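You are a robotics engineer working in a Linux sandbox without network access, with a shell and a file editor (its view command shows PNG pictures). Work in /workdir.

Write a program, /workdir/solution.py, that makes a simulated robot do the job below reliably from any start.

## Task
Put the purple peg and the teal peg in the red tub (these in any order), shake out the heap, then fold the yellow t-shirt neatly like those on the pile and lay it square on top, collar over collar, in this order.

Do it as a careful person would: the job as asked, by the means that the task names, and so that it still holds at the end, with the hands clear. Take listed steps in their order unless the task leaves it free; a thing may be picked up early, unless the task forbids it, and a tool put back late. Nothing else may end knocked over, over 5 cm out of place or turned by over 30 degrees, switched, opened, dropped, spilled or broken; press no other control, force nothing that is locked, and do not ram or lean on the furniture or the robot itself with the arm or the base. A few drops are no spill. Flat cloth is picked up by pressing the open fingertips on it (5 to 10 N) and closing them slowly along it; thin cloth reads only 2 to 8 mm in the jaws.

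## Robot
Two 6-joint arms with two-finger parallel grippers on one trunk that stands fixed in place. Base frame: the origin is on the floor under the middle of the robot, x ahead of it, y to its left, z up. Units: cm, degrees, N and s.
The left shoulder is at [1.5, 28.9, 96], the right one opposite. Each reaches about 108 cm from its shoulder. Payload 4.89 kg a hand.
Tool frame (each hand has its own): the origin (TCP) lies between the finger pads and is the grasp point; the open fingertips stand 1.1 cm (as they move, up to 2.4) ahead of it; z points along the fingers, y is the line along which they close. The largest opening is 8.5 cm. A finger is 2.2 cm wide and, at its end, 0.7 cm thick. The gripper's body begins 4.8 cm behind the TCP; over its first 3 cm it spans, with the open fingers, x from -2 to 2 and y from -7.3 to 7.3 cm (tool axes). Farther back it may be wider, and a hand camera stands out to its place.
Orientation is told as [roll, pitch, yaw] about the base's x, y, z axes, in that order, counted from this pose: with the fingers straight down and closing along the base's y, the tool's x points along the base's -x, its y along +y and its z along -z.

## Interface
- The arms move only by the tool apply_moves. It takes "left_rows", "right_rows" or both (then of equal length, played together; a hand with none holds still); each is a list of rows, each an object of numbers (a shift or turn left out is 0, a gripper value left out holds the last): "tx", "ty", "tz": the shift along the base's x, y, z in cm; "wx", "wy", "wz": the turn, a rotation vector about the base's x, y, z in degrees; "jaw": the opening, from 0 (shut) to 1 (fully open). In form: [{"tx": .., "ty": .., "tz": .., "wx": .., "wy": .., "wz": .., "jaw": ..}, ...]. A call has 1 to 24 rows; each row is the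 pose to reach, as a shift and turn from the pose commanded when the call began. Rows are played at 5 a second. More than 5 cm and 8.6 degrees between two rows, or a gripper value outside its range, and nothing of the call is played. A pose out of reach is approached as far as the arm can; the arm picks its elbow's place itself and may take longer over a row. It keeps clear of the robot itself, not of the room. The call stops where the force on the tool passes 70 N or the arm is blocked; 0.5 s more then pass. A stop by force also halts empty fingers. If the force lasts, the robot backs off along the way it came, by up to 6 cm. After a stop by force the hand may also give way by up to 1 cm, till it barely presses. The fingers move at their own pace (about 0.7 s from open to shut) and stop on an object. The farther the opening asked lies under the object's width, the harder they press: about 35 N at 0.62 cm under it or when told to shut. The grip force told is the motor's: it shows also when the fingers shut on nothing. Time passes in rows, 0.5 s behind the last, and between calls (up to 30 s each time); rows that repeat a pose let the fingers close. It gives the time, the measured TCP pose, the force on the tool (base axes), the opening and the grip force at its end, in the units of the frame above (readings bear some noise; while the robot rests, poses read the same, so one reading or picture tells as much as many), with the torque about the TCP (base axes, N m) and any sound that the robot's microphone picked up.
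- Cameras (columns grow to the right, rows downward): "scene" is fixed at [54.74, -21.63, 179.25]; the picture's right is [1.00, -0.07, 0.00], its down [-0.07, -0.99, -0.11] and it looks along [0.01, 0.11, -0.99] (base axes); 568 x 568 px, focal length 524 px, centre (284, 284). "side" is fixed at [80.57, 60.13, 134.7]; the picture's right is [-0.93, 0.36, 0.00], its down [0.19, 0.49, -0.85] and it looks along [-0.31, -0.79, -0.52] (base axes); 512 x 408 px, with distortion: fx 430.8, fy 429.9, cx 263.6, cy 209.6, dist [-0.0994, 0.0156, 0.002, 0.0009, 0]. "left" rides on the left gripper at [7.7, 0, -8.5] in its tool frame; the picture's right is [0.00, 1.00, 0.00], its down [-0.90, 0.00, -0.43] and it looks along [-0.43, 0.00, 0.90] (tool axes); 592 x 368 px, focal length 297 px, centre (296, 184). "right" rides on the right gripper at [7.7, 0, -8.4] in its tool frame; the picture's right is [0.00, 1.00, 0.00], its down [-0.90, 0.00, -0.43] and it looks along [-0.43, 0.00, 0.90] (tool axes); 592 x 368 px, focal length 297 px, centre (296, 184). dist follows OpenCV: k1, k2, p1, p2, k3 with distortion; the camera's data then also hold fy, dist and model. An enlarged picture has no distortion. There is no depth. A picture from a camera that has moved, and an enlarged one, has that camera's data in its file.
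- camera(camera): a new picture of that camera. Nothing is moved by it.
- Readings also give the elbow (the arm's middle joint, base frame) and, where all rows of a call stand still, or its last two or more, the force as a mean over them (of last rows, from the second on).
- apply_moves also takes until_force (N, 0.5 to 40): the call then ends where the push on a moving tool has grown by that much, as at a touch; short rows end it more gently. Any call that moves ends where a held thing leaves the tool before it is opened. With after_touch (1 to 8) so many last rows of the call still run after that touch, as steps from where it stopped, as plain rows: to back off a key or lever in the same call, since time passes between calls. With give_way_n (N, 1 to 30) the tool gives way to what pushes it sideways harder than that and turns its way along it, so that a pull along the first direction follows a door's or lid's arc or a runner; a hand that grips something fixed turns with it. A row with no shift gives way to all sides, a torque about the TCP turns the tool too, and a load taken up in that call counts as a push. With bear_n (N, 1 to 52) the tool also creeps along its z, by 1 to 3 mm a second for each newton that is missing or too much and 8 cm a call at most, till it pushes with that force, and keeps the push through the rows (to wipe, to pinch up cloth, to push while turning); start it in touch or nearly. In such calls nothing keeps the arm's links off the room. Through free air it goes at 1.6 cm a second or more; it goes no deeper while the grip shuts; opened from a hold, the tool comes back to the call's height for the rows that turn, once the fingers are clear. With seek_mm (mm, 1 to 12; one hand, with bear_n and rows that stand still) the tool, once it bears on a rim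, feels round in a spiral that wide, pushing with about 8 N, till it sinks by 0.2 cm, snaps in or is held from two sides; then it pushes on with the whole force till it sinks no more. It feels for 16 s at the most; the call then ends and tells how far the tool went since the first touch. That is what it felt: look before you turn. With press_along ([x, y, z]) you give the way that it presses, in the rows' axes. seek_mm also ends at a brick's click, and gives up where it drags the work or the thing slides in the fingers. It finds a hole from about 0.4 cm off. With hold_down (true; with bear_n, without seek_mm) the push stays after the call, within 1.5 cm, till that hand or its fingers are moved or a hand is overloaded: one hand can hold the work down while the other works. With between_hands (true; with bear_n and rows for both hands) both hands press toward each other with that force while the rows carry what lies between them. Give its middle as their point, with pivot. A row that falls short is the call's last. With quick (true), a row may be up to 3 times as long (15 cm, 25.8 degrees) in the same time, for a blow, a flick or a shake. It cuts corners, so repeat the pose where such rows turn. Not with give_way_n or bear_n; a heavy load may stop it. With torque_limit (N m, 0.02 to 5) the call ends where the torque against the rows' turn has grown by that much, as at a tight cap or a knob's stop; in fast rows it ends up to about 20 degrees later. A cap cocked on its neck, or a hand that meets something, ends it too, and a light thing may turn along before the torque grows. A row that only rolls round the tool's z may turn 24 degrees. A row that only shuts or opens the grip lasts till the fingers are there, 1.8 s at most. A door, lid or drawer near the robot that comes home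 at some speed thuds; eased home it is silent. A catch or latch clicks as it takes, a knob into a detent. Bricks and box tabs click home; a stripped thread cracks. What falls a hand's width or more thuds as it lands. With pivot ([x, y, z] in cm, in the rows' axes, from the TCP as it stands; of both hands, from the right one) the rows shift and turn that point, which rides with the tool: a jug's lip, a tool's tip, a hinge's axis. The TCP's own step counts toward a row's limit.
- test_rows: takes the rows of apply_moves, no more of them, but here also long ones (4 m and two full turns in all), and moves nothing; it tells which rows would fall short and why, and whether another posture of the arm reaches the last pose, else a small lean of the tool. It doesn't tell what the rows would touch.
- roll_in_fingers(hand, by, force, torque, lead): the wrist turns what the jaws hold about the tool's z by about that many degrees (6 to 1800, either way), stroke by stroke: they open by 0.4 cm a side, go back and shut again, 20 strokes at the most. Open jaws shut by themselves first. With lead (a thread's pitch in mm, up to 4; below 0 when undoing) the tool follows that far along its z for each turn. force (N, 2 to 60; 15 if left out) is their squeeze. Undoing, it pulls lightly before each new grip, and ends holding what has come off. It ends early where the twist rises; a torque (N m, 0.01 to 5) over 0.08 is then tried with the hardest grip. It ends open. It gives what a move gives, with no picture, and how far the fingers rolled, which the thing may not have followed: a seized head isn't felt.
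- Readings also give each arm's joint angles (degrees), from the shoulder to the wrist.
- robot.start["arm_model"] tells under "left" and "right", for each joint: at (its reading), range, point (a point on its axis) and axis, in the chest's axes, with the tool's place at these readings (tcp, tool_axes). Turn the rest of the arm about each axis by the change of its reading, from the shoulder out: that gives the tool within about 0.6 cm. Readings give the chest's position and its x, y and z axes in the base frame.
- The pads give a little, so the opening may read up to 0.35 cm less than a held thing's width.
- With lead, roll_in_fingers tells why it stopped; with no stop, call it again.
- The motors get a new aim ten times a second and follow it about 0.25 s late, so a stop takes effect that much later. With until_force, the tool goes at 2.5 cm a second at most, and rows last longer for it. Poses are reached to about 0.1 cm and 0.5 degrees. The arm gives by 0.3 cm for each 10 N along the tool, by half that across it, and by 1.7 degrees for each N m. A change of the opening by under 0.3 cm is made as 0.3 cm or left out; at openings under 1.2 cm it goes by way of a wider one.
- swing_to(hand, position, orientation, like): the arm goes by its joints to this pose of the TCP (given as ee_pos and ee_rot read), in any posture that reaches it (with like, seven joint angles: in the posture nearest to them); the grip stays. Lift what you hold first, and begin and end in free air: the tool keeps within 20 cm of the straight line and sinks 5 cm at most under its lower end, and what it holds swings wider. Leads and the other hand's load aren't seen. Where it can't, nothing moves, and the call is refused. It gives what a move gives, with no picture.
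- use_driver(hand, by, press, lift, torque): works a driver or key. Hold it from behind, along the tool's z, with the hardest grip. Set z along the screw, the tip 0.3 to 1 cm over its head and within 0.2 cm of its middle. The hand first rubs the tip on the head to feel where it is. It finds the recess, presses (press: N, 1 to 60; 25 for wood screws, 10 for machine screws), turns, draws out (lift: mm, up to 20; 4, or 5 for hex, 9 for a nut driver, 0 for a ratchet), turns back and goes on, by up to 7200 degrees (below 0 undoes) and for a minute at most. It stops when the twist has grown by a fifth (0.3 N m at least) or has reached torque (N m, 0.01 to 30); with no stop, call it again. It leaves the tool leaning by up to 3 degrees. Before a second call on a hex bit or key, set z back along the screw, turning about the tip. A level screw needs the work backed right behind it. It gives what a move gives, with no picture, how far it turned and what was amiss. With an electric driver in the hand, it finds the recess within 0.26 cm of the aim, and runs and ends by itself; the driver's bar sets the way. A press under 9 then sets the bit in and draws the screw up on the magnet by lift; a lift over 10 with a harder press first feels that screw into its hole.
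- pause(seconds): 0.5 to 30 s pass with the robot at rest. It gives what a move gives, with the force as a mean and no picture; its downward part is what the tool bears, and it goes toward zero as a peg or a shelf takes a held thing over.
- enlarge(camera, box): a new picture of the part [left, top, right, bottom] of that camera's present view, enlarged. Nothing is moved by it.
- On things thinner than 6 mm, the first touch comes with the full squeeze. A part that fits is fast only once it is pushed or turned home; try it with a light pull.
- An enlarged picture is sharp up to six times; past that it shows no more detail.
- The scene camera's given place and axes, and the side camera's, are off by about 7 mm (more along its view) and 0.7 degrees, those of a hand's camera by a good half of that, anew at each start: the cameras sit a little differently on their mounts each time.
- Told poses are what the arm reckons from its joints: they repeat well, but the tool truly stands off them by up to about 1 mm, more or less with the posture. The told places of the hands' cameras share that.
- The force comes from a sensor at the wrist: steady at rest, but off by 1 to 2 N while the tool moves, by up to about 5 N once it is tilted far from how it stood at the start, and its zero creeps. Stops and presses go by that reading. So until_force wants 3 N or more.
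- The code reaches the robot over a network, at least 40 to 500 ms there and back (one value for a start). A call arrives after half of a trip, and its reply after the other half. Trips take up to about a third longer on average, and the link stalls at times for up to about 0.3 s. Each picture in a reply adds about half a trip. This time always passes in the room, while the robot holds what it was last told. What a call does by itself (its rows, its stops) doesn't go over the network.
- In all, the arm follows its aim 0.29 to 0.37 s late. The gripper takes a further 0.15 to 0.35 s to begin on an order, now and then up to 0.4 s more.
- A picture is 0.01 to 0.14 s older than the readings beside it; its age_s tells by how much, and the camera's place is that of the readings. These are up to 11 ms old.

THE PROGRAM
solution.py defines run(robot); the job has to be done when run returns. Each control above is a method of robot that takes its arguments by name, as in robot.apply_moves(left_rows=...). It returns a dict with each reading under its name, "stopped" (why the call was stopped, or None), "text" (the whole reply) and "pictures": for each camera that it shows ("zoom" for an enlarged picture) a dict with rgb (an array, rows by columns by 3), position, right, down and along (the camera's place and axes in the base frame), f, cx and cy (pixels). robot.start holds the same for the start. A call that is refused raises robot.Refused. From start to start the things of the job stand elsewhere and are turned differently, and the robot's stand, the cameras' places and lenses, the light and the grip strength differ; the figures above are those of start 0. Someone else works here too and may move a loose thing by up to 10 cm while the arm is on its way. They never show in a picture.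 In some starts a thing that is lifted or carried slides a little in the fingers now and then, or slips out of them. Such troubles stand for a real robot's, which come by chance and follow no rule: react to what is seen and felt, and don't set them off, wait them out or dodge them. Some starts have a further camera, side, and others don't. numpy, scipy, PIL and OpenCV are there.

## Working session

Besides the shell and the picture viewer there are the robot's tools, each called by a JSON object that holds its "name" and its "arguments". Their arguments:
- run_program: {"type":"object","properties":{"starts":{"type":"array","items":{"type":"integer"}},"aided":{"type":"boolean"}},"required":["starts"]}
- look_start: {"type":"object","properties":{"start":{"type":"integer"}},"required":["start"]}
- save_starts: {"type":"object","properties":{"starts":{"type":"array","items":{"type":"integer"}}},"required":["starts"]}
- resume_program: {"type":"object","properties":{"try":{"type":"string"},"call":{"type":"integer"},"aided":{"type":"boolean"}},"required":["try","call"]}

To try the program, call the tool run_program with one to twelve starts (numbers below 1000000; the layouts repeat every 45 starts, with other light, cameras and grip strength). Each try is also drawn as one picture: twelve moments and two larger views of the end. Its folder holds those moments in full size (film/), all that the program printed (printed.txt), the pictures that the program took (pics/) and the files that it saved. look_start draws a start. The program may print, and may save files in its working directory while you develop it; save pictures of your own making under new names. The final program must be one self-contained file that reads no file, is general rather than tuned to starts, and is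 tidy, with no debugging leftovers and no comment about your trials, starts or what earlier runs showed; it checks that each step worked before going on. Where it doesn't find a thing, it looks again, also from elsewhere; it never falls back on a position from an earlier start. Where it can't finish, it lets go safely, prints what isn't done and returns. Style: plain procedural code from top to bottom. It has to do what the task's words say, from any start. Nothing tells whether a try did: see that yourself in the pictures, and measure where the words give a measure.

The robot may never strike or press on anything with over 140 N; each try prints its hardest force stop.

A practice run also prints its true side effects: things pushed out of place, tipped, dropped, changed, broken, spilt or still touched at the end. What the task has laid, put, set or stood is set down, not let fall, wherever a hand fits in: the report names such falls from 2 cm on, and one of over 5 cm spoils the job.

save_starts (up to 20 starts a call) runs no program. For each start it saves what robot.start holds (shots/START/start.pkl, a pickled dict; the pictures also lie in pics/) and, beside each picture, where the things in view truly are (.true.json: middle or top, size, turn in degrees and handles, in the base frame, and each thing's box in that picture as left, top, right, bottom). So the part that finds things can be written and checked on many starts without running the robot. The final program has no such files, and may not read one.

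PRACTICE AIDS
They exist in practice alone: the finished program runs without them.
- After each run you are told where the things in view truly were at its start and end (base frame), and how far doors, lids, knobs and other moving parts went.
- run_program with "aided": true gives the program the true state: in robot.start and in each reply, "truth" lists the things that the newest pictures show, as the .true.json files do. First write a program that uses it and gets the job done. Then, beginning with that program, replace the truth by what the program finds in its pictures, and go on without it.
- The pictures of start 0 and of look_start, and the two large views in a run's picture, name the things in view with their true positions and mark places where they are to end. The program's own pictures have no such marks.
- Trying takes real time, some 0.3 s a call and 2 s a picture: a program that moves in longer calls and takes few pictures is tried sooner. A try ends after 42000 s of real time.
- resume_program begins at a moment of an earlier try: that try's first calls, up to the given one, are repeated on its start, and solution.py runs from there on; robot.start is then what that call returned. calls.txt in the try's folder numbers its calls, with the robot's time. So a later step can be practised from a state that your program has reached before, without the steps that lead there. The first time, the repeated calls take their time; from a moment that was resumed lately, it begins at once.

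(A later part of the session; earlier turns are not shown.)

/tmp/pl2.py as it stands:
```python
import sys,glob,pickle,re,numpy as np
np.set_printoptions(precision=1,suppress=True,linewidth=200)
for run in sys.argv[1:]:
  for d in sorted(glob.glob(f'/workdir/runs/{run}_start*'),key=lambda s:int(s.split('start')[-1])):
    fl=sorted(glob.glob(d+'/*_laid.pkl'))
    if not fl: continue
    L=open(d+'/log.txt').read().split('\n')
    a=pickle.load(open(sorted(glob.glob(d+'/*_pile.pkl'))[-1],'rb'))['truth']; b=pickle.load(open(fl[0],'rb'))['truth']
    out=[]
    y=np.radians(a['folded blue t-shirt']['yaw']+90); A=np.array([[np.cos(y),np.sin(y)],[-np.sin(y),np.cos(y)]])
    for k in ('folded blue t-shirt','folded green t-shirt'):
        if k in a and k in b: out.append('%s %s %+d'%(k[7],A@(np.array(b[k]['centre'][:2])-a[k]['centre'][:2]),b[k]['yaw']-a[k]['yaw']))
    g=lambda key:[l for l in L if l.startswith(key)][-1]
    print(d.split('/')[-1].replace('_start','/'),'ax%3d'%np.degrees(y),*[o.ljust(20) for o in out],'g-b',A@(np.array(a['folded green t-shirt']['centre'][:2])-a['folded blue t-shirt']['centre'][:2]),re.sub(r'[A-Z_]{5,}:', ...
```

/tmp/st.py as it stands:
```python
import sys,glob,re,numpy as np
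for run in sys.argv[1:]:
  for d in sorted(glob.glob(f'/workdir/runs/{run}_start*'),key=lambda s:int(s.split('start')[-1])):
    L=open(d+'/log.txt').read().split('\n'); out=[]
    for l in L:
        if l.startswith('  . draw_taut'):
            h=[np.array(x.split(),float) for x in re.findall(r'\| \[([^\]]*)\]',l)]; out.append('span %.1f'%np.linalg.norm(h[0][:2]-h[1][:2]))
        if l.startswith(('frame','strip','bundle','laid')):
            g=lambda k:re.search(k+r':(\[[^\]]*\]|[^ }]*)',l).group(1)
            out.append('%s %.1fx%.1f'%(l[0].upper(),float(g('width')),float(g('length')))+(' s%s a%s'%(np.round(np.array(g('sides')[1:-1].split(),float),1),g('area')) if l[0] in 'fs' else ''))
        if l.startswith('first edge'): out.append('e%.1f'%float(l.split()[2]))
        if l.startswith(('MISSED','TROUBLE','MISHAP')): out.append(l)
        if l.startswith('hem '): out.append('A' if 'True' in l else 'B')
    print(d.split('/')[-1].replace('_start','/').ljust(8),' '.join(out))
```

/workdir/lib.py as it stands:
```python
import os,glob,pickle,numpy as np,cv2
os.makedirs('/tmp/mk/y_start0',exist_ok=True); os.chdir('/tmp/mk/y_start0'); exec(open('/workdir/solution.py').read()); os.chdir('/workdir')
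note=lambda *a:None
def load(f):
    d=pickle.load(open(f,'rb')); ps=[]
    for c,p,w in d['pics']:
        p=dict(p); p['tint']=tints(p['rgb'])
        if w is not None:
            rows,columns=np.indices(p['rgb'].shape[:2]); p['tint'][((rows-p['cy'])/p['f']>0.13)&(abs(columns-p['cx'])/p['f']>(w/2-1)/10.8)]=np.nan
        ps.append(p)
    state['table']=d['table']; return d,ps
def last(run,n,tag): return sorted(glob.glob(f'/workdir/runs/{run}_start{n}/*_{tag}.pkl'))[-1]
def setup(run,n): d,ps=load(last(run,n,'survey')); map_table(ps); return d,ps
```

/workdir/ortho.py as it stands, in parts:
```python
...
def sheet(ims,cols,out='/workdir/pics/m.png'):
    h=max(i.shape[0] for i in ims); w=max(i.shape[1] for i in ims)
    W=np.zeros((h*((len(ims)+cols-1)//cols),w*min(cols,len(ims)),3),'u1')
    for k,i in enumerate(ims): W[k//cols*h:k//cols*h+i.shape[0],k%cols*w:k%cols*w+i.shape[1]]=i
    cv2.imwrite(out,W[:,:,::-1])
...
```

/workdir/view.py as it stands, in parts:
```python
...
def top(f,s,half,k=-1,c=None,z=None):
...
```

{"name": "run_program", "arguments": {"starts": [229,239,230,233,238,236,20,21,22,23,24,25], "aided": true}}

```text
start 229: the program ran to its end; ended at 478 s after 213 calls; force stops 0; side effects: none; picture: runs/015_start229/film.png
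truly, at the start (base frame, cm): purple peg middle [64.0, -32.4, 74.8], turned -104.0 degrees; red tub top [43.8, -0.8, 74.4], turned 138.0 degrees; teal peg middle [77.9, -44.2, 74.8], turned 47.0 degrees; yellow t-shirt middle [74.7, -12.9, 77.2], its own corners (two of the hem, then the upper outer ends) [[79.9, -7.0, 74.1], [75.5, -12.7, 74.1], [64.3, -9.4, 74.1], [84.0, -14.5, 74.1]], the middle of its top edge [67.2, -17.2, 74.5], 21% lying open; small washing basket middle [65.1, 21.1, 78.2], turned -134.0 degrees; red tub middle [43.8, -0.8, 75.5], turned -42.0 degrees
truly, at the end (base frame, cm): purple peg middle [46.9, 0.1, 75.2], turned 134.0 degrees; red tub top [44.1, -0.5, 74.4], turned 139.0 degrees; teal peg middle [41.9, 0.1, 75.2], turned -40.0 degrees; yellow t-shirt middle [98.9, -54.7, 80.0], its own corners (two of the hem, then the upper outer ends) [[103.7, -46.5, 78.5], [102.0, -51.6, 79.3], [101.3, -52.0, 80.5], [106.7, -51.5, 78.4]], the middle of its top edge [108.7, -52.3, 78.8], 25% lying open; folded blue t-shirt middle [99.0, -55.6, 77.1], turned -57.0 degrees; folded green t-shirt middle [99.7, -55.0, 75.0], turned -60.0 degrees; small washing basket middle [65.5, 21.6, 78.2], turned -133.0 degrees

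start 239: the program ran to its end; ended at 478 s after 204 calls; force stops 0; side effects: none; picture: runs/015_start239/film.png
truly, at the start (base frame, cm): purple peg middle [68.8, -22.0, 74.8], turned 38.0 degrees; red tub top [43.7, 4.9, 74.4], turned 164.0 degrees; teal peg middle [81.5, -34.7, 74.8], turned -82.0 degrees; yellow t-shirt middle [77.3, -0.5, 77.2], its own corners (two of the hem, then the upper outer ends) [[72.1, -6.5, 74.1], [76.5, -0.7, 74.1], [87.8, -4.0, 74.1], [68.0, 1.0, 74.1]], the middle of its top edge [84.9, 3.8, 74.5], 20% lying open; red tub middle [43.7, 4.9, 75.5], turned -16.0 degrees; small washing basket middle [72.7, 33.4, 78.2], turned -148.0 degrees
truly, at the end (base frame, cm): purple peg middle [46.1, 7.2, 75.2], turned -18.0 degrees; red tub top [43.9, 5.4, 74.4], turned 165.0 degrees; teal peg middle [41.7, 5.0, 75.2], turned -13.0 degrees; yellow t-shirt middle [103.2, -46.0, 79.6], its own corners (two of the hem, then the upper outer ends) [[106.7, -36.5, 78.3], [108.3, -45.9, 78.6], [108.1, -43.7, 79.3], [111.1, -37.5, 78.3]], the middle of its top edge [114.5, -42.2, 78.5], 28% lying open; folded blue t-shirt middle [102.7, -44.1, 77.1], turned -67.0 degrees; folded green t-shirt middle [103.1, -43.2, 75.0], turned -69.0 degrees; small washing basket middle [72.7, 33.4, 78.2], turned -148.0 degrees

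start 230: the program ran to its end; ended at 278 s after 148 calls; force stops 0; side effects: none; picture: runs/015_start230/film.png
truly, at the start (base frame, cm): purple peg middle [69.6, -26.7, 74.8], turned -17.0 degrees; red tub top [51.1, -1.4, 74.4], turned 133.0 degrees; teal peg middle [86.2, -32.4, 74.8], turned 127.0 degrees; yellow t-shirt middle [81.8, -5.8, 77.2], its own corners (two of the hem, then the upper outer ends) [[87.0, 0.1, 74.1], [82.5, -5.6, 74.1], [71.3, -2.4, 74.1], [91.1, -7.4, 74.1]], the middle of its top edge [74.2, -10.2, 74.5], 21% lying open; red tub middle [51.1, -1.4, 75.5], turned -47.0 degrees
truly, at the end (base frame, cm): purple peg middle [53.9, -1.3, 75.2], turned -50.0 degrees; red tub top [51.3, -1.3, 74.4], turned 133.0 degrees; teal peg middle [49.1, -0.9, 75.2], turned 132.0 degrees; yellow t-shirt middle [104.6, -46.6, 79.5], its own corners (two of the hem, then the upper outer ends) [[108.5, -40.7, 79.3], [111.0, -43.5, 78.6], [105.9, -40.8, 80.6], [109.6, -44.8, 79.8]], the middle of its top edge [113.4, -37.5, 76.4], 29% lying open; folded blue t-shirt middle [103.7, -47.2, 77.1], turned -43.0 degrees; folded green t-shirt middle [104.2, -45.4, 75.0], turned -44.0 degrees; small washing basket middle [73.1, 24.4, 78.2], turned -114.0 degrees

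start 233: the program ran to its end; ended at 337 s after 144 calls; force stops 0; side effects: none; picture: runs/015_start233/film.png
truly, at the start (base frame, cm): purple peg middle [68.4, -29.6, 74.8], turned -144.0 degrees; red tub top [42.4, -1.0, 74.4], turned 130.0 degrees; teal peg middle [82.3, -36.5, 74.8], turned -79.0 degrees; yellow t-shirt middle [78.2, -9.4, 77.2], its own corners (two of the hem, then the upper outer ends) [[83.5, -3.4, 74.1], [79.0, -9.2, 74.1], [67.8, -5.9, 74.1], [87.5, -10.9, 74.1]], the middle of its top edge [70.7, -13.7, 74.5], 21% lying open; small washing basket middle [70.2, 24.9, 78.2], turned -137.0 degrees; red tub middle [42.4, -1.0, 75.5], turned -50.0 degrees
truly, at the end (base frame, cm): purple peg middle [44.6, -1.5, 75.2], turned 124.0 degrees; red tub top [42.0, -1.1, 74.4], turned 130.0 degrees; teal peg middle [39.5, -0.8, 75.2], turned -52.0 degrees; yellow t-shirt middle [97.7, -46.3, 79.7], its own corners (two of the hem, then the upper outer ends) [[101.9, -38.4, 78.6], [105.3, -42.5, 79.4], [100.2, -41.1, 80.6], [101.0, -43.9, 78.8]], the middle of its top edge [103.7, -35.6, 78.2], 27% lying open; folded blue t-shirt middle [98.6, -46.5, 77.1], turned -44.0 degrees; folded green t-shirt middle [99.0, -45.5, 75.0], turned -46.0 degrees; small washing basket middle [70.2, 24.9, 78.2], turned -137.0 degrees

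start 238: the program ran to its end; ended at 308 s after 164 calls; force stops 0; side effects: none; picture: runs/015_start238/film.png
truly, at the start (base frame, cm): purple peg middle [65.2, -23.8, 74.8], turned 45.0 degrees; red tub top [50.7, 3.7, 74.4], turned 143.0 degrees; teal peg middle [80.3, -24.3, 74.8], turned -161.0 degrees; yellow t-shirt middle [78.2, -2.3, 77.2], its own corners (two of the hem, then the upper outer ends) [[83.5, 3.6, 74.1], [79.0, -2.1, 74.1], [67.8, 1.2, 74.1], [87.5, -3.8, 74.1]], the middle of its top edge [70.7, -6.6, 74.5], 21% lying open; red tub middle [50.7, 3.7, 75.5], turned -37.0 degrees; small washing basket middle [68.9, 33.2, 78.2], turned -134.0 degrees
truly, at the end (base frame, cm): purple peg middle [52.5, 3.8, 75.2], turned -42.0 degrees; red tub top [50.3, 3.4, 74.4], turned 144.0 degrees; teal peg middle [47.6, 3.2, 75.2], turned 145.0 degrees; yellow t-shirt middle [99.5, -42.8, 79.4], its own corners (two of the hem, then the upper outer ends) [[101.2, -32.3, 78.6], [105.0, -39.7, 79.1], [102.5, -37.7, 79.2], [102.7, -37.0, 78.6]], the middle of its top edge [110.0, -36.1, 76.8], 32% lying open; folded blue t-shirt middle [99.1, -44.1, 77.1], turned -56.0 degrees; folded green t-shirt middle [100.3, -42.7, 75.0], turned -55.0 degrees; small washing basket middle [68.9, 33.2, 78.2], turned -134.0 degrees

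start 236: the program ran to its end; ended at 314 s after 145 calls; force stops 0; side effects: none; picture: runs/015_start236/film.png
truly, at the start (base frame, cm): purple peg middle [77.9, -20.0, 74.8], turned -48.0 degrees; red tub top [51.4, 14.1, 74.4], turned 129.0 degrees; teal peg middle [89.1, -23.2, 74.8], turned 39.0 degrees; yellow t-shirt middle [85.3, 4.8, 77.2], its own corners (two of the hem, then the upper outer ends) [[90.5, 10.7, 74.1], [86.1, 5.0, 74.1], [74.9, 8.2, 74.1], [94.6, 3.2, 74.1]], the middle of its top edge [77.8, 0.4, 74.5], 21% lying open; red tub middle [51.4, 14.1, 75.5], turned -51.0 degrees
truly, at the end (base frame, cm): purple peg middle [53.3, 13.4, 75.2], turned -59.0 degrees; red tub top [51.0, 13.9, 74.4], turned 129.0 degrees; teal peg middle [48.4, 14.0, 75.2], turned -51.0 degrees; yellow t-shirt middle [107.3, -31.9, 79.5], its own corners (two of the hem, then the upper outer ends) [[111.4, -22.9, 78.3], [112.2, -29.2, 79.0], [110.3, -25.0, 79.9], [114.2, -28.1, 78.6]], the middle of its top edge [115.6, -21.6, 78.3], 29% lying open; folded blue t-shirt middle [109.9, -31.9, 77.1], turned -54.0 degrees; folded green t-shirt middle [110.8, -31.4, 75.0], turned -57.0 degrees

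start 20: the program ran to its end; ended at 266 s after 144 calls; force stops 0; side effects: none; picture: runs/015_start20/film.png
truly, at the start (base frame, cm): purple peg middle [68.1, -24.3, 74.8], turned -52.0 degrees; red tub top [45.8, -0.8, 74.4], turned 148.0 degrees; teal peg middle [82.1, -28.4, 74.8], turned 140.0 degrees; yellow t-shirt middle [78.2, -2.3, 77.2], its own corners (two of the hem, then the upper outer ends) [[83.5, 3.6, 74.1], [79.0, -2.1, 74.1], [67.8, 1.2, 74.1], [87.5, -3.8, 74.1]], the middle of its top edge [70.7, -6.6, 74.5], 21% lying open; red tub middle [45.8, -0.8, 75.5], turned -32.0 degrees; small washing basket middle [72.7, 33.5, 78.2], turned -135.0 degrees; folded blue t-shirt middle [96.0, -42.0, 77.1], turned -42.0 degrees; folded green t-shirt middle [96.4, -40.7, 75.0], turned -44.0 degrees
truly, at the end (base frame, cm): purple peg middle [48.1, -0.5, 75.2], turned -36.0 degrees; red tub top [45.7, -0.9, 74.4], turned 148.0 degrees; teal peg middle [43.3, -1.3, 75.2], turned 148.0 degrees; yellow t-shirt middle [93.3, -43.2, 79.7], its own corners (two of the hem, then the upper outer ends) [[96.2, -35.8, 78.5], [98.0, -37.7, 78.5], [91.2, -36.6, 80.6], [99.7, -39.4, 78.9]], the middle of its top edge [100.3, -33.0, 78.3], 26% lying open; folded blue t-shirt middle [96.0, -42.0, 77.1], turned -42.0 degrees; folded green t-shirt middle [96.4, -40.7, 75.0], turned -44.0 degrees; small washing basket middle [72.7, 33.5, 78.2], turned -135.0 degrees

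start 21: the program ran to its end; ended at 288 s after 157 calls; force stops 0; side effects: none; picture: runs/015_start21/film.png
truly, at the start (base frame, cm): purple peg middle [67.3, -24.8, 74.8], turned 68.0 degrees; red tub top [43.7, 3.7, 74.4], turned 145.0 degrees; teal peg middle [79.6, -27.3, 74.8], turned 92.0 degrees; yellow t-shirt middle [78.2, -2.3, 77.2], its own corners (two of the hem, then the upper outer ends) [[83.5, 3.6, 74.1], [79.0, -2.1, 74.1], [67.8, 1.2, 74.1], [87.5, -3.8, 74.1]], the middle of its top edge [70.7, -6.6, 74.5], 21% lying open; red tub middle [43.7, 3.7, 75.5], turned -35.0 degrees; small washing basket middle [72.5, 30.5, 78.2], turned -141.0 degrees
truly, at the end (base frame, cm): purple peg middle [46.1, 4.3, 75.2], turned -27.0 degrees; red tub top [42.6, 4.1, 74.4], turned 153.0 degrees; teal peg middle [44.9, 2.4, 75.2], turned 145.0 degrees; yellow t-shirt middle [100.0, -38.9, 79.6], its own corners (two of the hem, then the upper outer ends) [[101.1, -30.6, 78.5], [103.1, -33.2, 78.6], [97.5, -32.2, 80.2], [106.2, -34.7, 78.8]], the middle of its top edge [106.5, -27.9, 78.3], 28% lying open; folded blue t-shirt middle [101.2, -37.6, 77.1], turned -25.0 degrees; folded green t-shirt middle [101.1, -36.4, 75.0], turned -27.0 degrees; small washing basket middle [72.5, 30.5, 78.2], turned -141.0 degrees

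start 22: the program ran to its end; ended at 289 s after 144 calls; force stops 0; side effects: none; picture: runs/015_start22/film.png
truly, at the start (base frame, cm): purple peg middle [64.5, -28.7, 74.8], turned 58.0 degrees; red tub top [43.7, -4.1, 74.4], turned 108.0 degrees; teal peg middle [81.1, -38.8, 74.8], turned -150.0 degrees; yellow t-shirt middle [77.3, -7.6, 77.2], its own corners (two of the hem, then the upper outer ends) [[72.1, -13.5, 74.1], [76.5, -7.8, 74.1], [87.8, -11.1, 74.1], [68.0, -6.1, 74.1]], the middle of its top edge [84.9, -3.3, 74.5], 20% lying open; red tub middle [43.7, -4.1, 75.5], turned -72.0 degrees; small washing basket middle [70.6, 26.6, 78.2], turned -133.0 degrees
truly, at the end (base frame, cm): purple peg middle [44.9, -5.6, 75.2], turned -77.0 degrees; red tub top [43.2, -4.1, 74.4], turned 110.0 degrees; teal peg middle [40.6, -2.7, 75.2], turned 108.0 degrees; yellow t-shirt middle [97.0, -49.9, 79.3], its own corners (two of the hem, then the upper outer ends) [[97.9, -36.6, 79.7], [101.8, -51.1, 79.5], [104.2, -47.8, 78.9], [103.9, -43.3, 78.8]], the middle of its top edge [109.9, -49.6, 78.2], 31% lying open; folded blue t-shirt middle [97.6, -47.5, 77.1], turned -65.0 degrees; folded green t-shirt middle [98.1, -46.6, 75.0], turned -67.0 degrees; small washing basket middle [70.6, 26.6, 78.2], turned -133.0 degrees

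start 23: the program ran to its end; ended at 315 s after 144 calls; force stops 0; side effects: none; picture: runs/015_start23/film.png
truly, at the start (base frame, cm): purple peg middle [61.2, -31.9, 74.8], turned -4.0 degrees; red tub top [41.3, -1.3, 74.4], turned 142.0 degrees; teal peg middle [78.2, -35.1, 74.8], turned -89.0 degrees; yellow t-shirt middle [74.7, -12.9, 77.2], its own corners (two of the hem, then the upper outer ends) [[79.9, -7.0, 74.1], [75.5, -12.7, 74.1], [64.3, -9.4, 74.1], [84.0, -14.5, 74.1]], the middle of its top edge [67.2, -17.2, 74.5], 21% lying open; small washing basket middle [66.2, 20.4, 78.2], turned -133.0 degrees; red tub middle [41.3, -1.3, 75.5], turned -38.0 degrees
truly, at the end (base frame, cm): purple peg middle [43.2, -1.3, 75.2], turned -43.0 degrees; red tub top [41.0, -1.6, 74.4], turned 143.0 degrees; teal peg middle [38.3, -2.1, 75.2], turned -38.0 degrees; yellow t-shirt middle [98.9, -54.2, 79.5], its own corners (two of the hem, then the upper outer ends) [[98.3, -43.4, 78.3], [103.5, -51.8, 78.7], [99.3, -48.4, 79.9], [104.1, -50.5, 78.6]], the middle of its top edge [107.6, -44.6, 77.7], 31% lying open; folded blue t-shirt middle [99.3, -53.9, 77.1], turned -39.0 degrees; folded green t-shirt middle [99.5, -52.4, 75.0], turned -41.0 degrees; small washing basket middle [66.2, 20.4, 78.2], turned -133.0 degrees

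start 24: the program ran to its end; ended at 322 s after 151 calls; force stops 0; side effects: none; picture: runs/015_start24/film.png
truly, at the start (base frame, cm): purple peg middle [73.7, -26.9, 74.8], turned -110.0 degrees; red tub top [49.8, 0.0, 74.4], turned 163.0 degrees; teal peg middle [84.1, -29.2, 74.8], turned -19.0 degrees; yellow t-shirt middle [81.8, -5.8, 77.2], its own corners (two of the hem, then the upper outer ends) [[87.0, 0.1, 74.1], [82.5, -5.6, 74.1], [71.3, -2.4, 74.1], [91.1, -7.4, 74.1]], the middle of its top edge [74.2, -10.2, 74.5], 21% lying open; red tub middle [49.8, 0.0, 75.5], turned -17.0 degrees; small washing basket middle [72.4, 26.4, 78.2], turned -125.0 degrees
truly, at the end (base frame, cm): purple peg middle [51.8, 0.9, 75.2], turned 157.0 degrees; red tub top [49.7, -0.2, 74.4], turned 164.0 degrees; teal peg middle [47.2, -1.3, 75.2], turned -17.0 degrees; yellow t-shirt middle [109.1, -48.4, 79.5], its own corners (two of the hem, then the upper outer ends) [[115.1, -42.7, 78.4], [115.6, -45.6, 79.3], [109.0, -44.9, 79.8], [115.7, -43.7, 78.8]], the middle of its top edge [118.6, -40.4, 77.8], 28% lying open; folded blue t-shirt middle [107.5, -47.2, 77.1], turned -37.0 degrees; folded green t-shirt middle [107.6, -45.6, 75.0], turned -40.0 degrees; small washing basket middle [72.4, 26.4, 78.2], turned -125.0 degrees

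start 25: the program ran to its end; ended at 282 s after 145 calls; force stops 0; side effects: none; picture: runs/015_start25/film.png
truly, at the start (base frame, cm): purple peg middle [78.1, -17.7, 74.8], turned -144.0 degrees; red tub top [52.3, 13.0, 74.4], turned 155.0 degrees; teal peg middle [87.7, -25.1, 74.8], turned -92.0 degrees; yellow t-shirt middle [85.3, 4.8, 77.2], its own corners (two of the hem, then the upper outer ends) [[90.5, 10.7, 74.1], [86.1, 5.0, 74.1], [74.9, 8.2, 74.1], [94.6, 3.2, 74.1]], the middle of its top edge [77.8, 0.4, 74.5], 21% lying open; red tub middle [52.3, 13.0, 75.5], turned -25.0 degrees; small washing basket middle [75.4, 37.7, 78.2], turned -140.0 degrees
truly, at the end (base frame, cm): purple peg middle [53.8, 13.7, 75.2], turned 149.0 degrees; red tub top [51.5, 12.8, 74.4], turned 156.0 degrees; teal peg middle [49.2, 12.1, 75.2], turned -25.0 degrees; yellow t-shirt middle [107.3, -36.4, 79.8], its own corners (two of the hem, then the upper outer ends) [[108.1, -27.2, 78.3], [114.4, -34.2, 78.7], [110.4, -33.5, 80.3], [109.9, -32.5, 78.7]], the middle of its top edge [116.4, -27.5, 78.3], 29% lying open; folded blue t-shirt middle [108.2, -35.9, 77.1], turned -43.0 degrees; folded green t-shirt middle [108.6, -34.9, 75.0], turned -46.0 degrees; small washing basket middle [75.4, 37.7, 78.2], turned -140.0 degrees
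```

```bash
cd /workdir; python3 score.py 015; python3 /tmp/pl2.py 015; python3 /tmp/st.py 015; for d in runs/015_start*; do echo $d $(grep -h '^DRAG\|SHOT' $d/log.txt | sed 's/\[ *[-0-9. ]*\] \[\[/[[/' | cut -c5-60); done
```

```text
015 20   20.9x23.9 f+1.7 c-0.6 l+2.8 r-0.8 fill0.71 own 18.3x21.9 a+11 fill 0.87 out 1.9 neck [9.6 2.8] (0.1, 4.0) seen pile off [-0.7  0.1] 1.1
015 21   19.2x22.9 f+0.1 c-0.0 l+1.3 r-1.0 fill0.85 own 19.0x22.7 a-0 fill 0.85 out 1.4 neck [11.  -0.7] (0.1, 3.8) seen pile off [-0.5  0.2] 1.8
015 22   21.1x25.1 f+3.8 c-1.5 l+0.7 r+1.5 fill0.78 own 20.8x24.8 a-1 fill 0.79 out 1.6 neck [ 9.8 -7.5] (0.0, 4.2) seen pile off [-1.5 -0.1] 0.7
015 23   21.8x24.9 f+1.0 c+1.0 l+1.7 r+1.2 fill0.84 own 21.4x24.7 a+1 fill 0.84 out 1.4 neck [12.4 -0.8] (-0.5, 4.0) seen pile off [-0.8 -0.3] 0.9
015 24   20.8x23.9 f-0.1 c+1.1 l-2.2 r+4.1 fill0.82 own 21.1x22.5 a-6 fill 0.84 out 1.5 neck [12.  -4.8] (-0.4, 4.0) seen pile off [-0.5 -0.7] 0.4
015 25   21.7x24.0 f+0.1 c+1.0 l+1.9 r+0.9 fill0.80 own 21.1x23.7 a+3 fill 0.81 out 1.7 neck [11.7 -0.3] (0.1, 4.5) seen pile off [-0.6 -0.3] 0.5
015 229  18.9x14.2 f-8.6 c-0.1 l-0.1 r+0.1 fill0.68 own 14.2x18.0 a-10 fill 0.69 out 1.9 neck [ 9.9 -2.5] (0.6, 5.6) seen pile off [-0.1  0.1] 0.5
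015 230  19.7x22.9 f-1.8 c+1.7 l-0.6 r+1.4 fill0.88 own 19.4x22.6 a-1 fill 0.88 out 1.4 neck [13.2 -1.2] (-1.8, 3.9) seen pile off [ 0.1 -0.3] 1.1
015 233  21.3x22.9 f-0.9 c+0.9 l+2.3 r+0.1 fill0.82 own 21.0x22.7 a+0 fill 0.82 out 1.9 neck [11.4  3.7] (0.0, 4.4) seen pile off [-0.6 -0.2] 0.2
015 236  21.9x25.5 f+1.9 c+0.7 l+3.1 r-0.1 fill0.73 own 20.1x24.7 a+7 fill 0.81 out 2.0 neck [10.7  5. ] (0.1, 4.3) seen pile off [-0.6 -0.7] -0.2
015 238  23.2x23.5 f-0.1 c+0.6 l+2.7 r+1.6 fill0.86 own 22.9x23.3 a+0 fill 0.86 out 1.7 neck [12.6 -1.1] (-1.4, 3.5) seen pile off [-0.8 -0. ] 1.2
015 239  19.4x21.9 f-2.6 c+1.6 l-0.7 r+1.2 fill0.74 own 19.3x20.2 a-13 fill 0.78 out 1.5 neck [11.6 -2.9] (0.3, 4.7) seen pile off [-0.3  0.1] 0.9
015/20 ax 48 b [0. 0.] +0         g [0. 0.] +0         g-b [1.2 0.6] {8 0.8 0}                    | path miss 0.8468 slant 25.49 24.44 reach 93.83 real 6933
015/21 ax 65 b [0. 0.] +0         g [0. 0.] +0         g-b [1.  0.6] {10 1.6 0}                   | path miss 0.438 slant 25.62 9.952 reach 96.82 real 6860
015/22 ax 26 b [-0.3 -0.2] -1     g [-0.2 -0.1] +0     g-b [0.7 0.5] {12 0.8 0}                   | path miss 1.066 slant 40.23 39.98 reach 100.4 real 7221
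015/23 ax 52 b [0. 0.] -1         g [0. 0.] +0         g-b [1.3 0.8] {8 1.6 0}                    | path miss 0.6936 slant 26.86 2.332 reach 96.93 real 7514
015/24 ax 53 b [-0.1 -0.1] +0     g [-0.1 -0.1] +0     g-b [1.3 0.9] {10 0.8 0}                   | path miss 0.7009 slant 28.75 12.34 reach 105.3 real 7392
015/25 ax 47 b [0. 0.] +0         g [0. 0.] +0         g-b [1.  0.4] {12 1.6 0}                   | path miss 2.281 slant 31.7 31.7 reach 105.5 real 7313
015/229 ax 33 b [0. 0.] +0         g [0. 0.] +0         g-b [0.9 0.1] {8 1.6 1}                    | path miss 0.9746 slant 34.13 34.13 reach 100.6 real 9513
015/230 ax 49 b [-0.4 -0.3] -2     g [0. 0.] +0         g-b [1.2 0.6] {8 0.8 0}                    | path miss 1.1 slant 31.72 22.87 reach 102.7 real 6963
015/233 ax 47 b [0. 0.] -1         g [0. 0.] +0         g-b [1.  0.4] {10 1.6 0}                   | path miss 0.8624 slant 26.14 24.47 reach 96.11 real 7893
015/236 ax 36 b [0. 0.] +0         g [0. 0.] +0         g-b [ 1.  -0.1] {12 0.8 0}                   | path miss 14.85 slant 67.3 66.54 reach 105.5 real 7570
015/238 ax 38 b [-0.9 -0.7] -4     g [-0.1 -0.1] +0     g-b [ 1.  -0.2] {10 0.8 0}                   | path miss 0.9304 slant 27.7 26.8 reach 98.22 real 7269
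015/239 ax 23 b [0. 0.] +0         g [0. 0.] +0         g-b [0.7 0.7] {12 1.6 1}                   | path miss 2.842 slant 54.57 52.66 reach 105.5 real 10435
015/20   span 38.5 A span 28.9 F 30.9x43.0 s[23.8 21.9] a1416 e7.7 S 14.6x42.7 s[8.5 8.6] a660.8 B 16.9x20.8 B 17.2x21.2 L 16.9x21.3
015/21   MISHAP stopped in row 9 (right hand): the held thing left the tool; the commanded pose is now the measured one span 37.8 A span 28.8 F 30.9x41.3 s[23.8 22.2] a1379 e8.4 S 13.9x42.8 s[8.3 8.3] a639.4 B 16.2x20.8 B 16.7x21.8 L 17.7x22.0
015/22   span 38.9 B span 27.9 F 31.6x40.6 s[18.1 23.1] a1345 e6.9 S 14.2x41.7 s[9.4 8.4] a639.3 B 17.5x22.7 B 19.1x24.5 L 18.3x23.9
015/23   span 38.1 A span 28.9 F 30.7x41.5 s[23.2 21. ] a1360 e8.6 S 15.5x43.2 s[ 8.6 10.1] a708 B 18.0x22.0 B 18.8x24.1 L 19.8x23.7
015/24   span 38.1 A span 28.4 F 30.0x41.2 s[21.4 20.6] a1297 e9.1 S 14.8x43.4 s[8.  9.8] a680.1 B 17.5x21.4 B 18.2x22.9 L 19.2x22.0
015/25   span 39.5 A span 28.4 F 30.7x43.1 s[18.2 21.8] a1324 e7.6 S 15.8x43.1 s[9.  8.8] a705.4 B 18.2x21.8 B 19.6x24.2 L 19.2x22.5
015/229  MISHAP stopped in row 9 (right hand): the held thing left the tool; the commanded pose is now the measured one span 38.8 A span 28.4 F 31.1x42.2 s[23.1 21. ] a1365 span 43.8 B span 29.5 F 31.8x42.0 s[19.6 19.1] a1364 span 34.3 B span 28.0 F 31.7x41.6 s[21.  20.2] a1366 e8.4 S 14.7x42.5 s[8.4 8.6] a658.2 B 16.4x22.5 B 16.6x20.7 L 17.4x12.1
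015/230  span 38.4 A span 27.5 F 29.6x41.4 s[21.8 18.7] a1265 e8.4 S 15.1x43.1 s[8.4 9.5] a682.7 B 17.8x22.2 B 18.3x23.7 L 18.8x21.8
015/233  span 38.8 A span 29.1 F 30.0x42.1 s[22.7 20.3] a1309 e8.2 S 14.7x43.0 s[ 7.9 10.5] a670.6 B 17.9x20.2 B 19.1x21.6 L 19.7x21.4
015/236  span 38.0 A span 28.4 F 30.2x42.8 s[21.8 20.5] a1330 e8.3 S 14.4x43.4 s[8.7 9.3] a660.7 B 17.2x21.8 B 17.7x24.0 L 18.1x23.2
015/238  MISHAP stopped in row 10 (right hand): the held thing left the tool; the commanded pose is now the measured one span 37.1 A span 29.1 F 30.5x42.2 s[23.2 22.1] a1346 e7.6 S 17.0x42.5 s[10.1  9.1] a748.6 B 19.1x22.9 B 20.9x22.9 L 21.4x22.3
015/239  span 40.2 B span 28.7 F 32.1x43.1 s[19.8 19.6] a1422 span 35.6 B span 30.2 F 32.3x41.4 s[22.5 20.6] a1386 span 43.8 B span 29.6 F 31.6x42.1 s[19.3 20.3] a1397 e8.7 S 13.9x42.5 s[7.9 8.8] a618.4 B 15.6x21.8 B 16.8x24.7 L 17.1x20.1
runs/015_start20 24.09 [[96 -42 77.1] -42] 14.66 [[96 -42 77.1] -42] 7.443 [[96 -42 77.1] -42] 2.512 [[96 -42 77.1] -42] 0 [[96 -42 77.1] -42]
runs/015_start21 23.34 [[101.2 -37.6 77.1] -25] 14.53 [[101.2 -37.6 77.1] -25] 8.724 [[101.2 -37.6 77.1] -25] 3.807 [[101.2 -37.6 77.1] -25] 0 [[101.2 -37.6 77.1] -25]
runs/015_start22 23.99 [[97.8 -47.2 77.1] -64] 14.41 [[97.8 -47.2 77.1] -64] 7.887 [[97.7 -47.2 77.1] -64] 3.838 [[97.7 -47.2 77.1] -64] 0 [[97.7 -47.2 77.1] -64]
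runs/015_start229 25.06 [[99 -55.6 77.1] -57] 15 [[99 -55.6 77.1] -57] 8.539 [[99 -55.6 77.1] -57] 3.064 [[99 -55.6 77.1] -57] 0 [[99 -55.6 77.1] -57]
runs/015_start23 23.11 [[99.3 -53.9 77.1] -38] 15.74 [[99.3 -53.9 77.1] -38] 7.626 [[99.3 -53.9 77.1] -38] 2.995 [[99.3 -53.9 77.1] -38] 0 [[99.3 -53.9 77.1] -38]
runs/015_start230 24.51 [[103.8 -46.7 77.1] -41] 16.06 [[103.8 -46.7 77.1] -41] 6.783 [[103.7 -47.2 77.1] -43] 3.465 [[103.7 -47.2 77.1] -43] 0 [[103.7 -47.2 77.1] -43]
runs/015_start233 24.02 [[98.6 -46.5 77.1] -43] 14.62 [[98.6 -46.5 77.1] -43] 7.418 [[98.6 -46.5 77.1] -43] 2.502 [[98.6 -46.5 77.1] -43] 0 [[98.6 -46.5 77.1] -43]
runs/015_start236 24.17 [[109.9 -31.9 77.1] -54] 15.55 [[109.9 -31.9 77.1] -54] 8.339 [[109.9 -31.9 77.1] -54] 2.342 [[109.9 -31.9 77.1] -54] 0 [[109.9 -31.9 77.1] -54]
runs/015_start238 22.92 [[99.4 -43 77.1] -52] 15.47 [[99.4 -43 77.1] -52] 7.855 [[99.1 -44.1 77.1] -56] 2.652 [[99.1 -44.1 77.1] -56] 0 [[99.1 -44.1 77.1] -56]
runs/015_start239 23.68 [[102.7 -44.1 77.1] -67] 14.33 [[102.7 -44.1 77.1] -67] 7.043 [[102.7 -44.1 77.1] -67] 4.651 [[102.7 -44.1 77.1] -67] 0 [[102.7 -44.1 77.1] -67]
runs/015_start24 24.73 [[107.5 -47.1 77.1] -37] 15.25 [[107.5 -47.1 77.1] -37] 7.348 [[107.5 -47.1 77.1] -37] 4.037 [[107.5 -47.1 77.1] -37] 0 [[107.5 -47.1 77.1] -37]
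runs/015_start25 23.85 [[108.2 -35.9 77.1] -43] 14.21 [[108.2 -35.9 77.1] -43] 7.099 [[108.2 -35.9 77.1] -43] 2.364 [[108.2 -35.9 77.1] -43] 0 [[108.2 -35.9 77.1] -43]
```

View /workdir/pics/m.png

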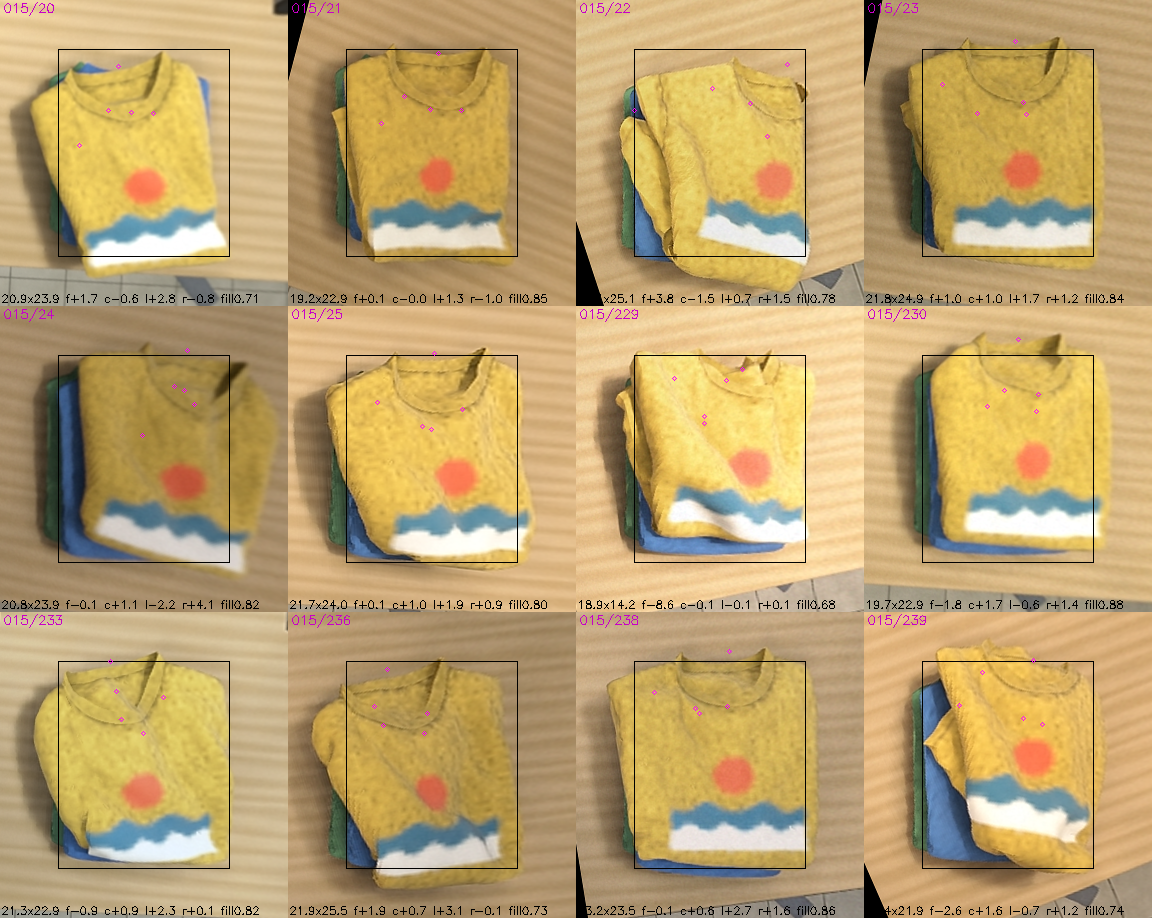

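```bash
cd /workdir; cat > /tmp/dr.py <<'E'
import sys,glob,pickle,cv2,numpy as np
sys.path.insert(0,'/workdir'); from ortho import sheet
ims=[]; k=int(sys.argv[3]) if len(sys.argv)>3 else 1
for n in sys.argv[2].split(','):
    for f in sorted(glob.glob(f'/workdir/runs/{sys.argv[1]}_start{n}/*_drag.pkl')):
        D=pickle.load(open(f,'rb')); p=D['pics'][k][1]; im=p['rgb']; s=380/im.shape[1]; im=cv2.resize(im,None,fx=s,fy=s,interpolation=cv2.INTER_AREA)
        cv2.putText(im,n,(3,12),0,.42,(200,0,200)); ims.append(im)
sheet(ims,5)
E
python3 /tmp/dr.py 015 238,230,21,22,229,239
```

```text
(no output)
```

View /workdir/pics/m.png

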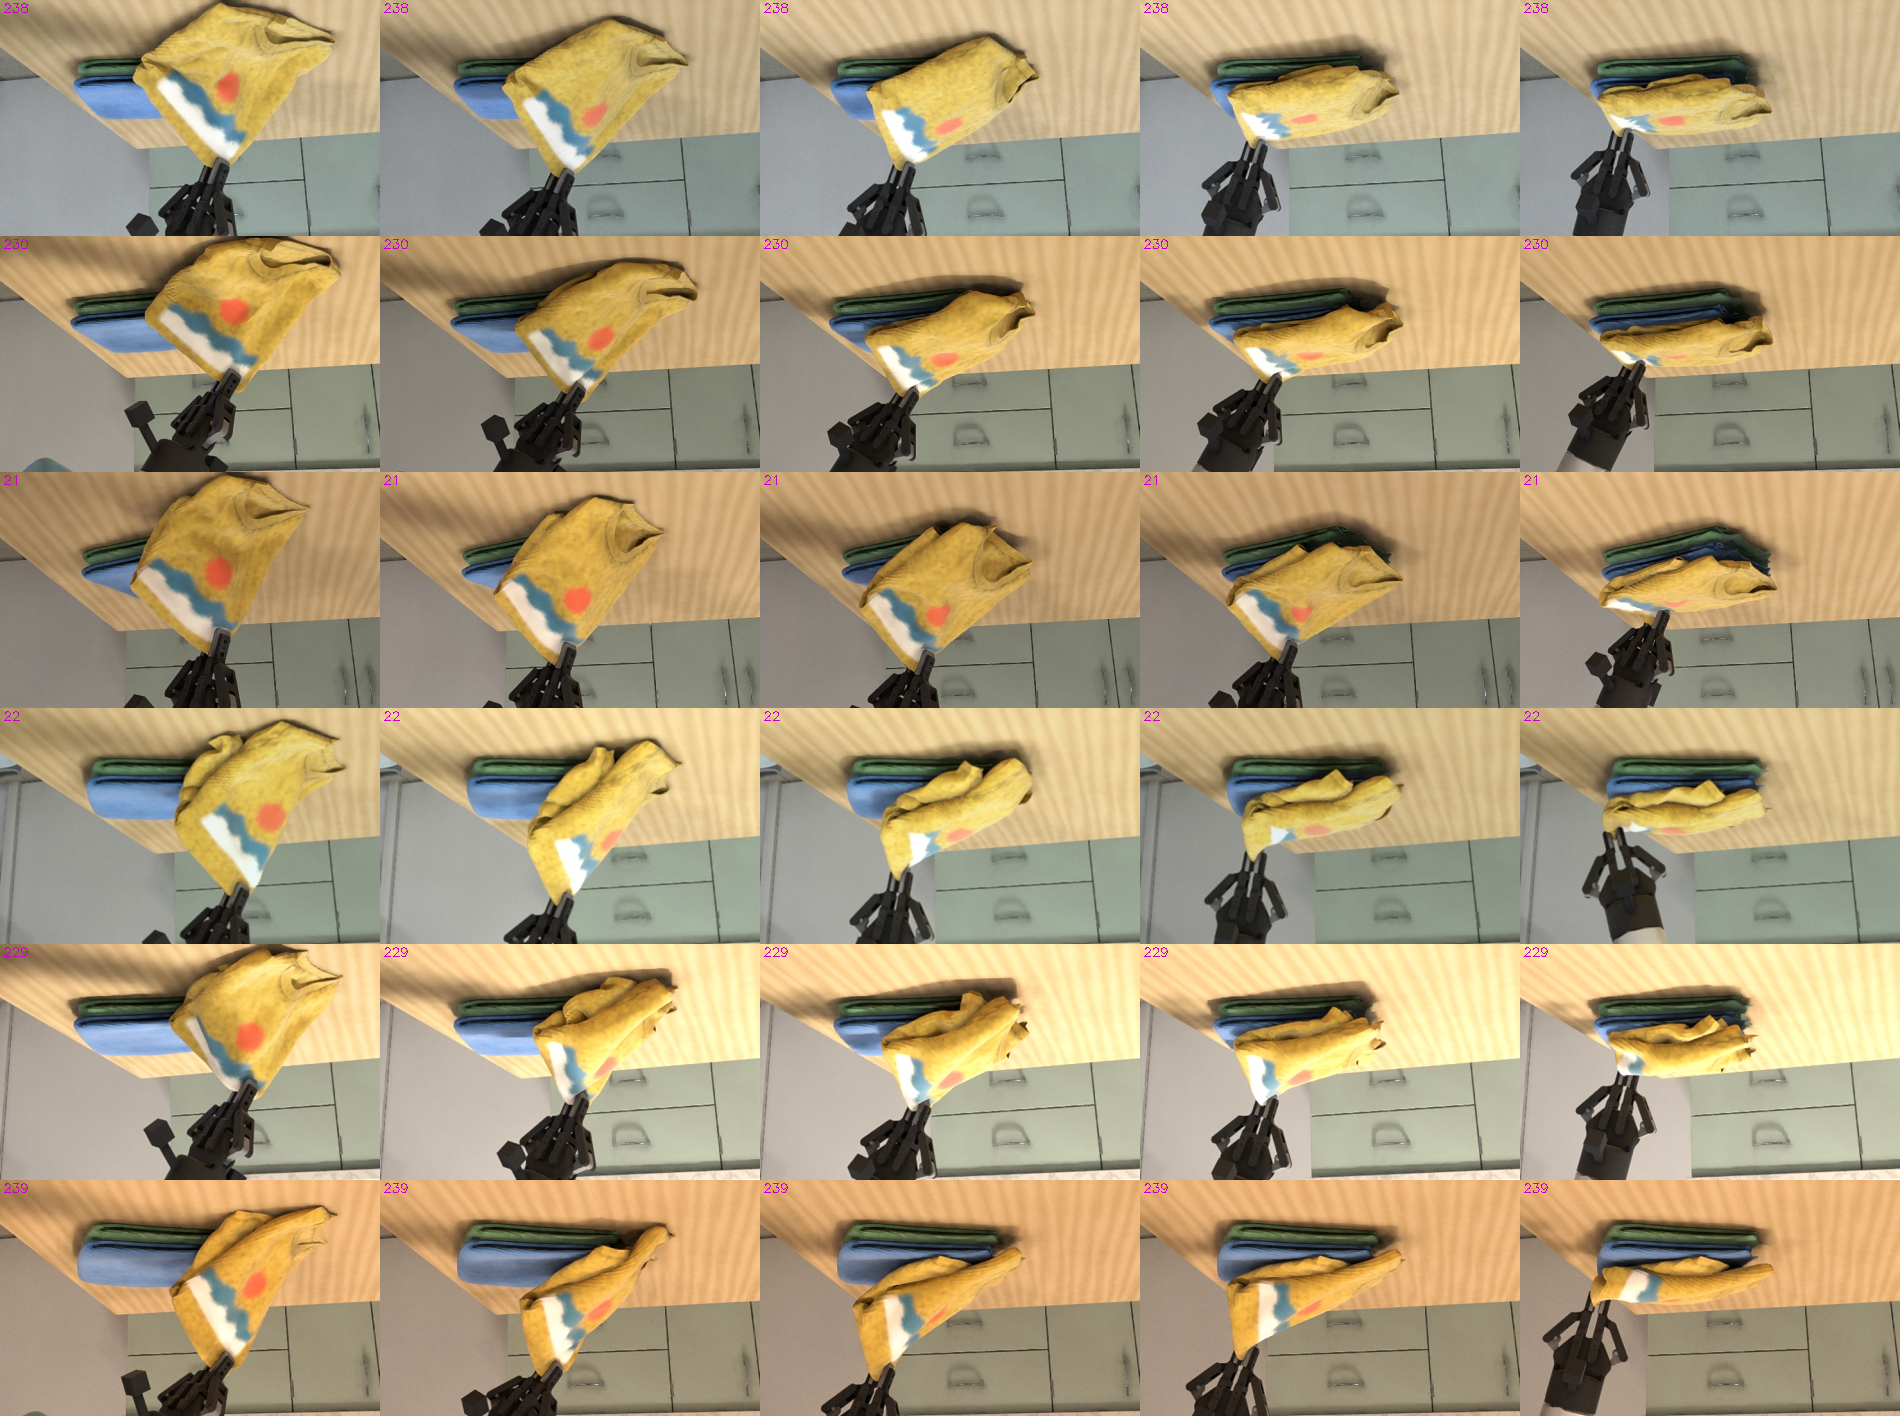

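```bash
cd /workdir; cat > /tmp/dr.py <<'E'
import sys,glob,pickle,cv2,numpy as np
sys.path.insert(0,'/workdir'); from ortho import sheet
from view import top
ims=[]; k=int(sys.argv[3]) if len(sys.argv)>3 else 1
for n in sys.argv[2].split(','):
    d=f'/workdir/runs/{sys.argv[1]}_start{n}'
    ims.append(top(sorted(glob.glob(d+'/*_bundle.pkl'))[-1],8,17,-1,z=75.5))
    for f in sorted(glob.glob(d+'/*_drag.pkl'))[:3]:
        D=pickle.load(open(f,'rb')); p=D['pics'][k][1]; im=cv2.rotate(p['rgb'],cv2.ROTATE_180); s=430/im.shape[1]; im=cv2.resize(im,None,fx=s,fy=s,interpolation=cv2.INTER_AREA)
        cv2.putText(im,n,(3,12),0,.42,(200,0,200)); ims.append(im)
sheet(ims,4)
E
python3 /tmp/dr.py 015 22,229,239,236,24; cp pics/m.png pics/m1.png;  python3 /tmp/dr.py 015 20,23,25,233,238; cp pics/m.png pics/m2.png; python3 /tmp/path.py 015 | cut -c1-250
```

```text
015/20   [-7.6 -5.7] model a37 da+0.9 centre r8.8+0.5 a43 da+5.6 neck r19.3+1.0 a17 da+7.6 turn -81 blue [0. 0.] 0.0 end [-8.7 -5.8] [ 1.1 14.9] c [-2.7  1.2]
015/21   [-7.9 -5.6] model a35 da+0.4 centre r8.4+1.2 a42 da-3.4 neck r19.9+0.7 a17 da-4.8 turn -63 blue [0. 0.] 0.0 end [-8.9 -5.7] [17.1 14.5] c [-1.7  0.5]
015/22   [-9.1 -7. ] model a38 da+1.1 centre r10.3+0.3 a33 da-3.9 neck r21.3-0.3 a4 da-4.9 turn -101 blue [-0.3 -0.2] -1.0 end [-11.1  -7.3] [ -8.9 -16.2] c [-1.9 -2.1]
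015/23   [-8.9 -6.5] model a36 da+0.7 centre r10.3+1.7 a38 da-2.6 neck r22.5+1.0 a15 da-0.5 turn -75 blue [0. 0.] -1.0 end [-10.2  -6.9] [15.2  9.7] c [-0.5  0.1]
015/24   [-8.1 -6.3] model a38 da+0.7 centre r9.4+0.9 a40 da-12.1 neck r20.6+0.6 a14 da-8.2 turn -75 blue [-0.1 -0.1] 0.0 end [-9.1 -7. ] [35.1 15.1] c [-0.1 -2.1]
015/25   [-9. -7.] model a38 da+2.3 centre r10.3+1.5 a40 da-0.0 neck r22.5+0.3 a16 da+1.7 turn -83 blue [0. 0.] 0.0 end [-10.   -7.3] [25.7 15.3] c [-1.   0.3]
015/229  [-6.9 -5.4] model a38 da+1.0 centre r6.9+3.2 a49 da-11.4 neck r17.2+0.5 a17 da-7.9 turn -93 blue [0. 0.] 0.0 end [-7.6 -5.4] [ 9.8 14.3] c [0.4 0.8]
015/230  [-8.  -6.1] model a37 da+1.1 centre r9.5+1.3 a43 da-10.5 neck r21.6+0.7 a18 da-5.2 turn -76 blue [-0.4 -0.3] -2.0 end [-8.3 -6.6] [20.3 15.2] c [ 0.6 -0.5]
015/233  [-7.6 -6.4] model a40 da+0.9 centre r9.1+2.1 a42 da+0.1 neck r20.4+2.4 a25 da+2.2 turn -86 blue [0. 0.] -1.0 end [-8.8 -6.7] [10.4 15.1] c [-0.5  0.8]
015/236  [-9.1 -5.8] model a33 da+15.0 centre r10.2+1.3 a37 da+8.4 neck r22.8+1.1 a18 da+11.4 turn -95 blue [0. 0.] 0.0 end [-10.3  -6.6] [21.9 14.6] c [-2.1  1.5]
015/238  [-8.3 -7.5] model a42 da+0.9 centre r10.6+1.8 a40 da-2.3 neck r21.1+1.9 a15 da+0.7 turn -90 blue [-0.9 -0.7] -4.0 end [-9.5 -7.7] [ 7.2 14.8] c [0.2 0.1]
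015/239  [-9.4 -5.5] model a30 da+3.0 centre r9.0+1.4 a32 da-13.3 neck r21.3+0.6 a13 da-7.2 turn -103 blue [0. 0.] 0.0 end [-10.1  -5.5] [ 8.2 12.9] c [-0.3 -1.9]
```

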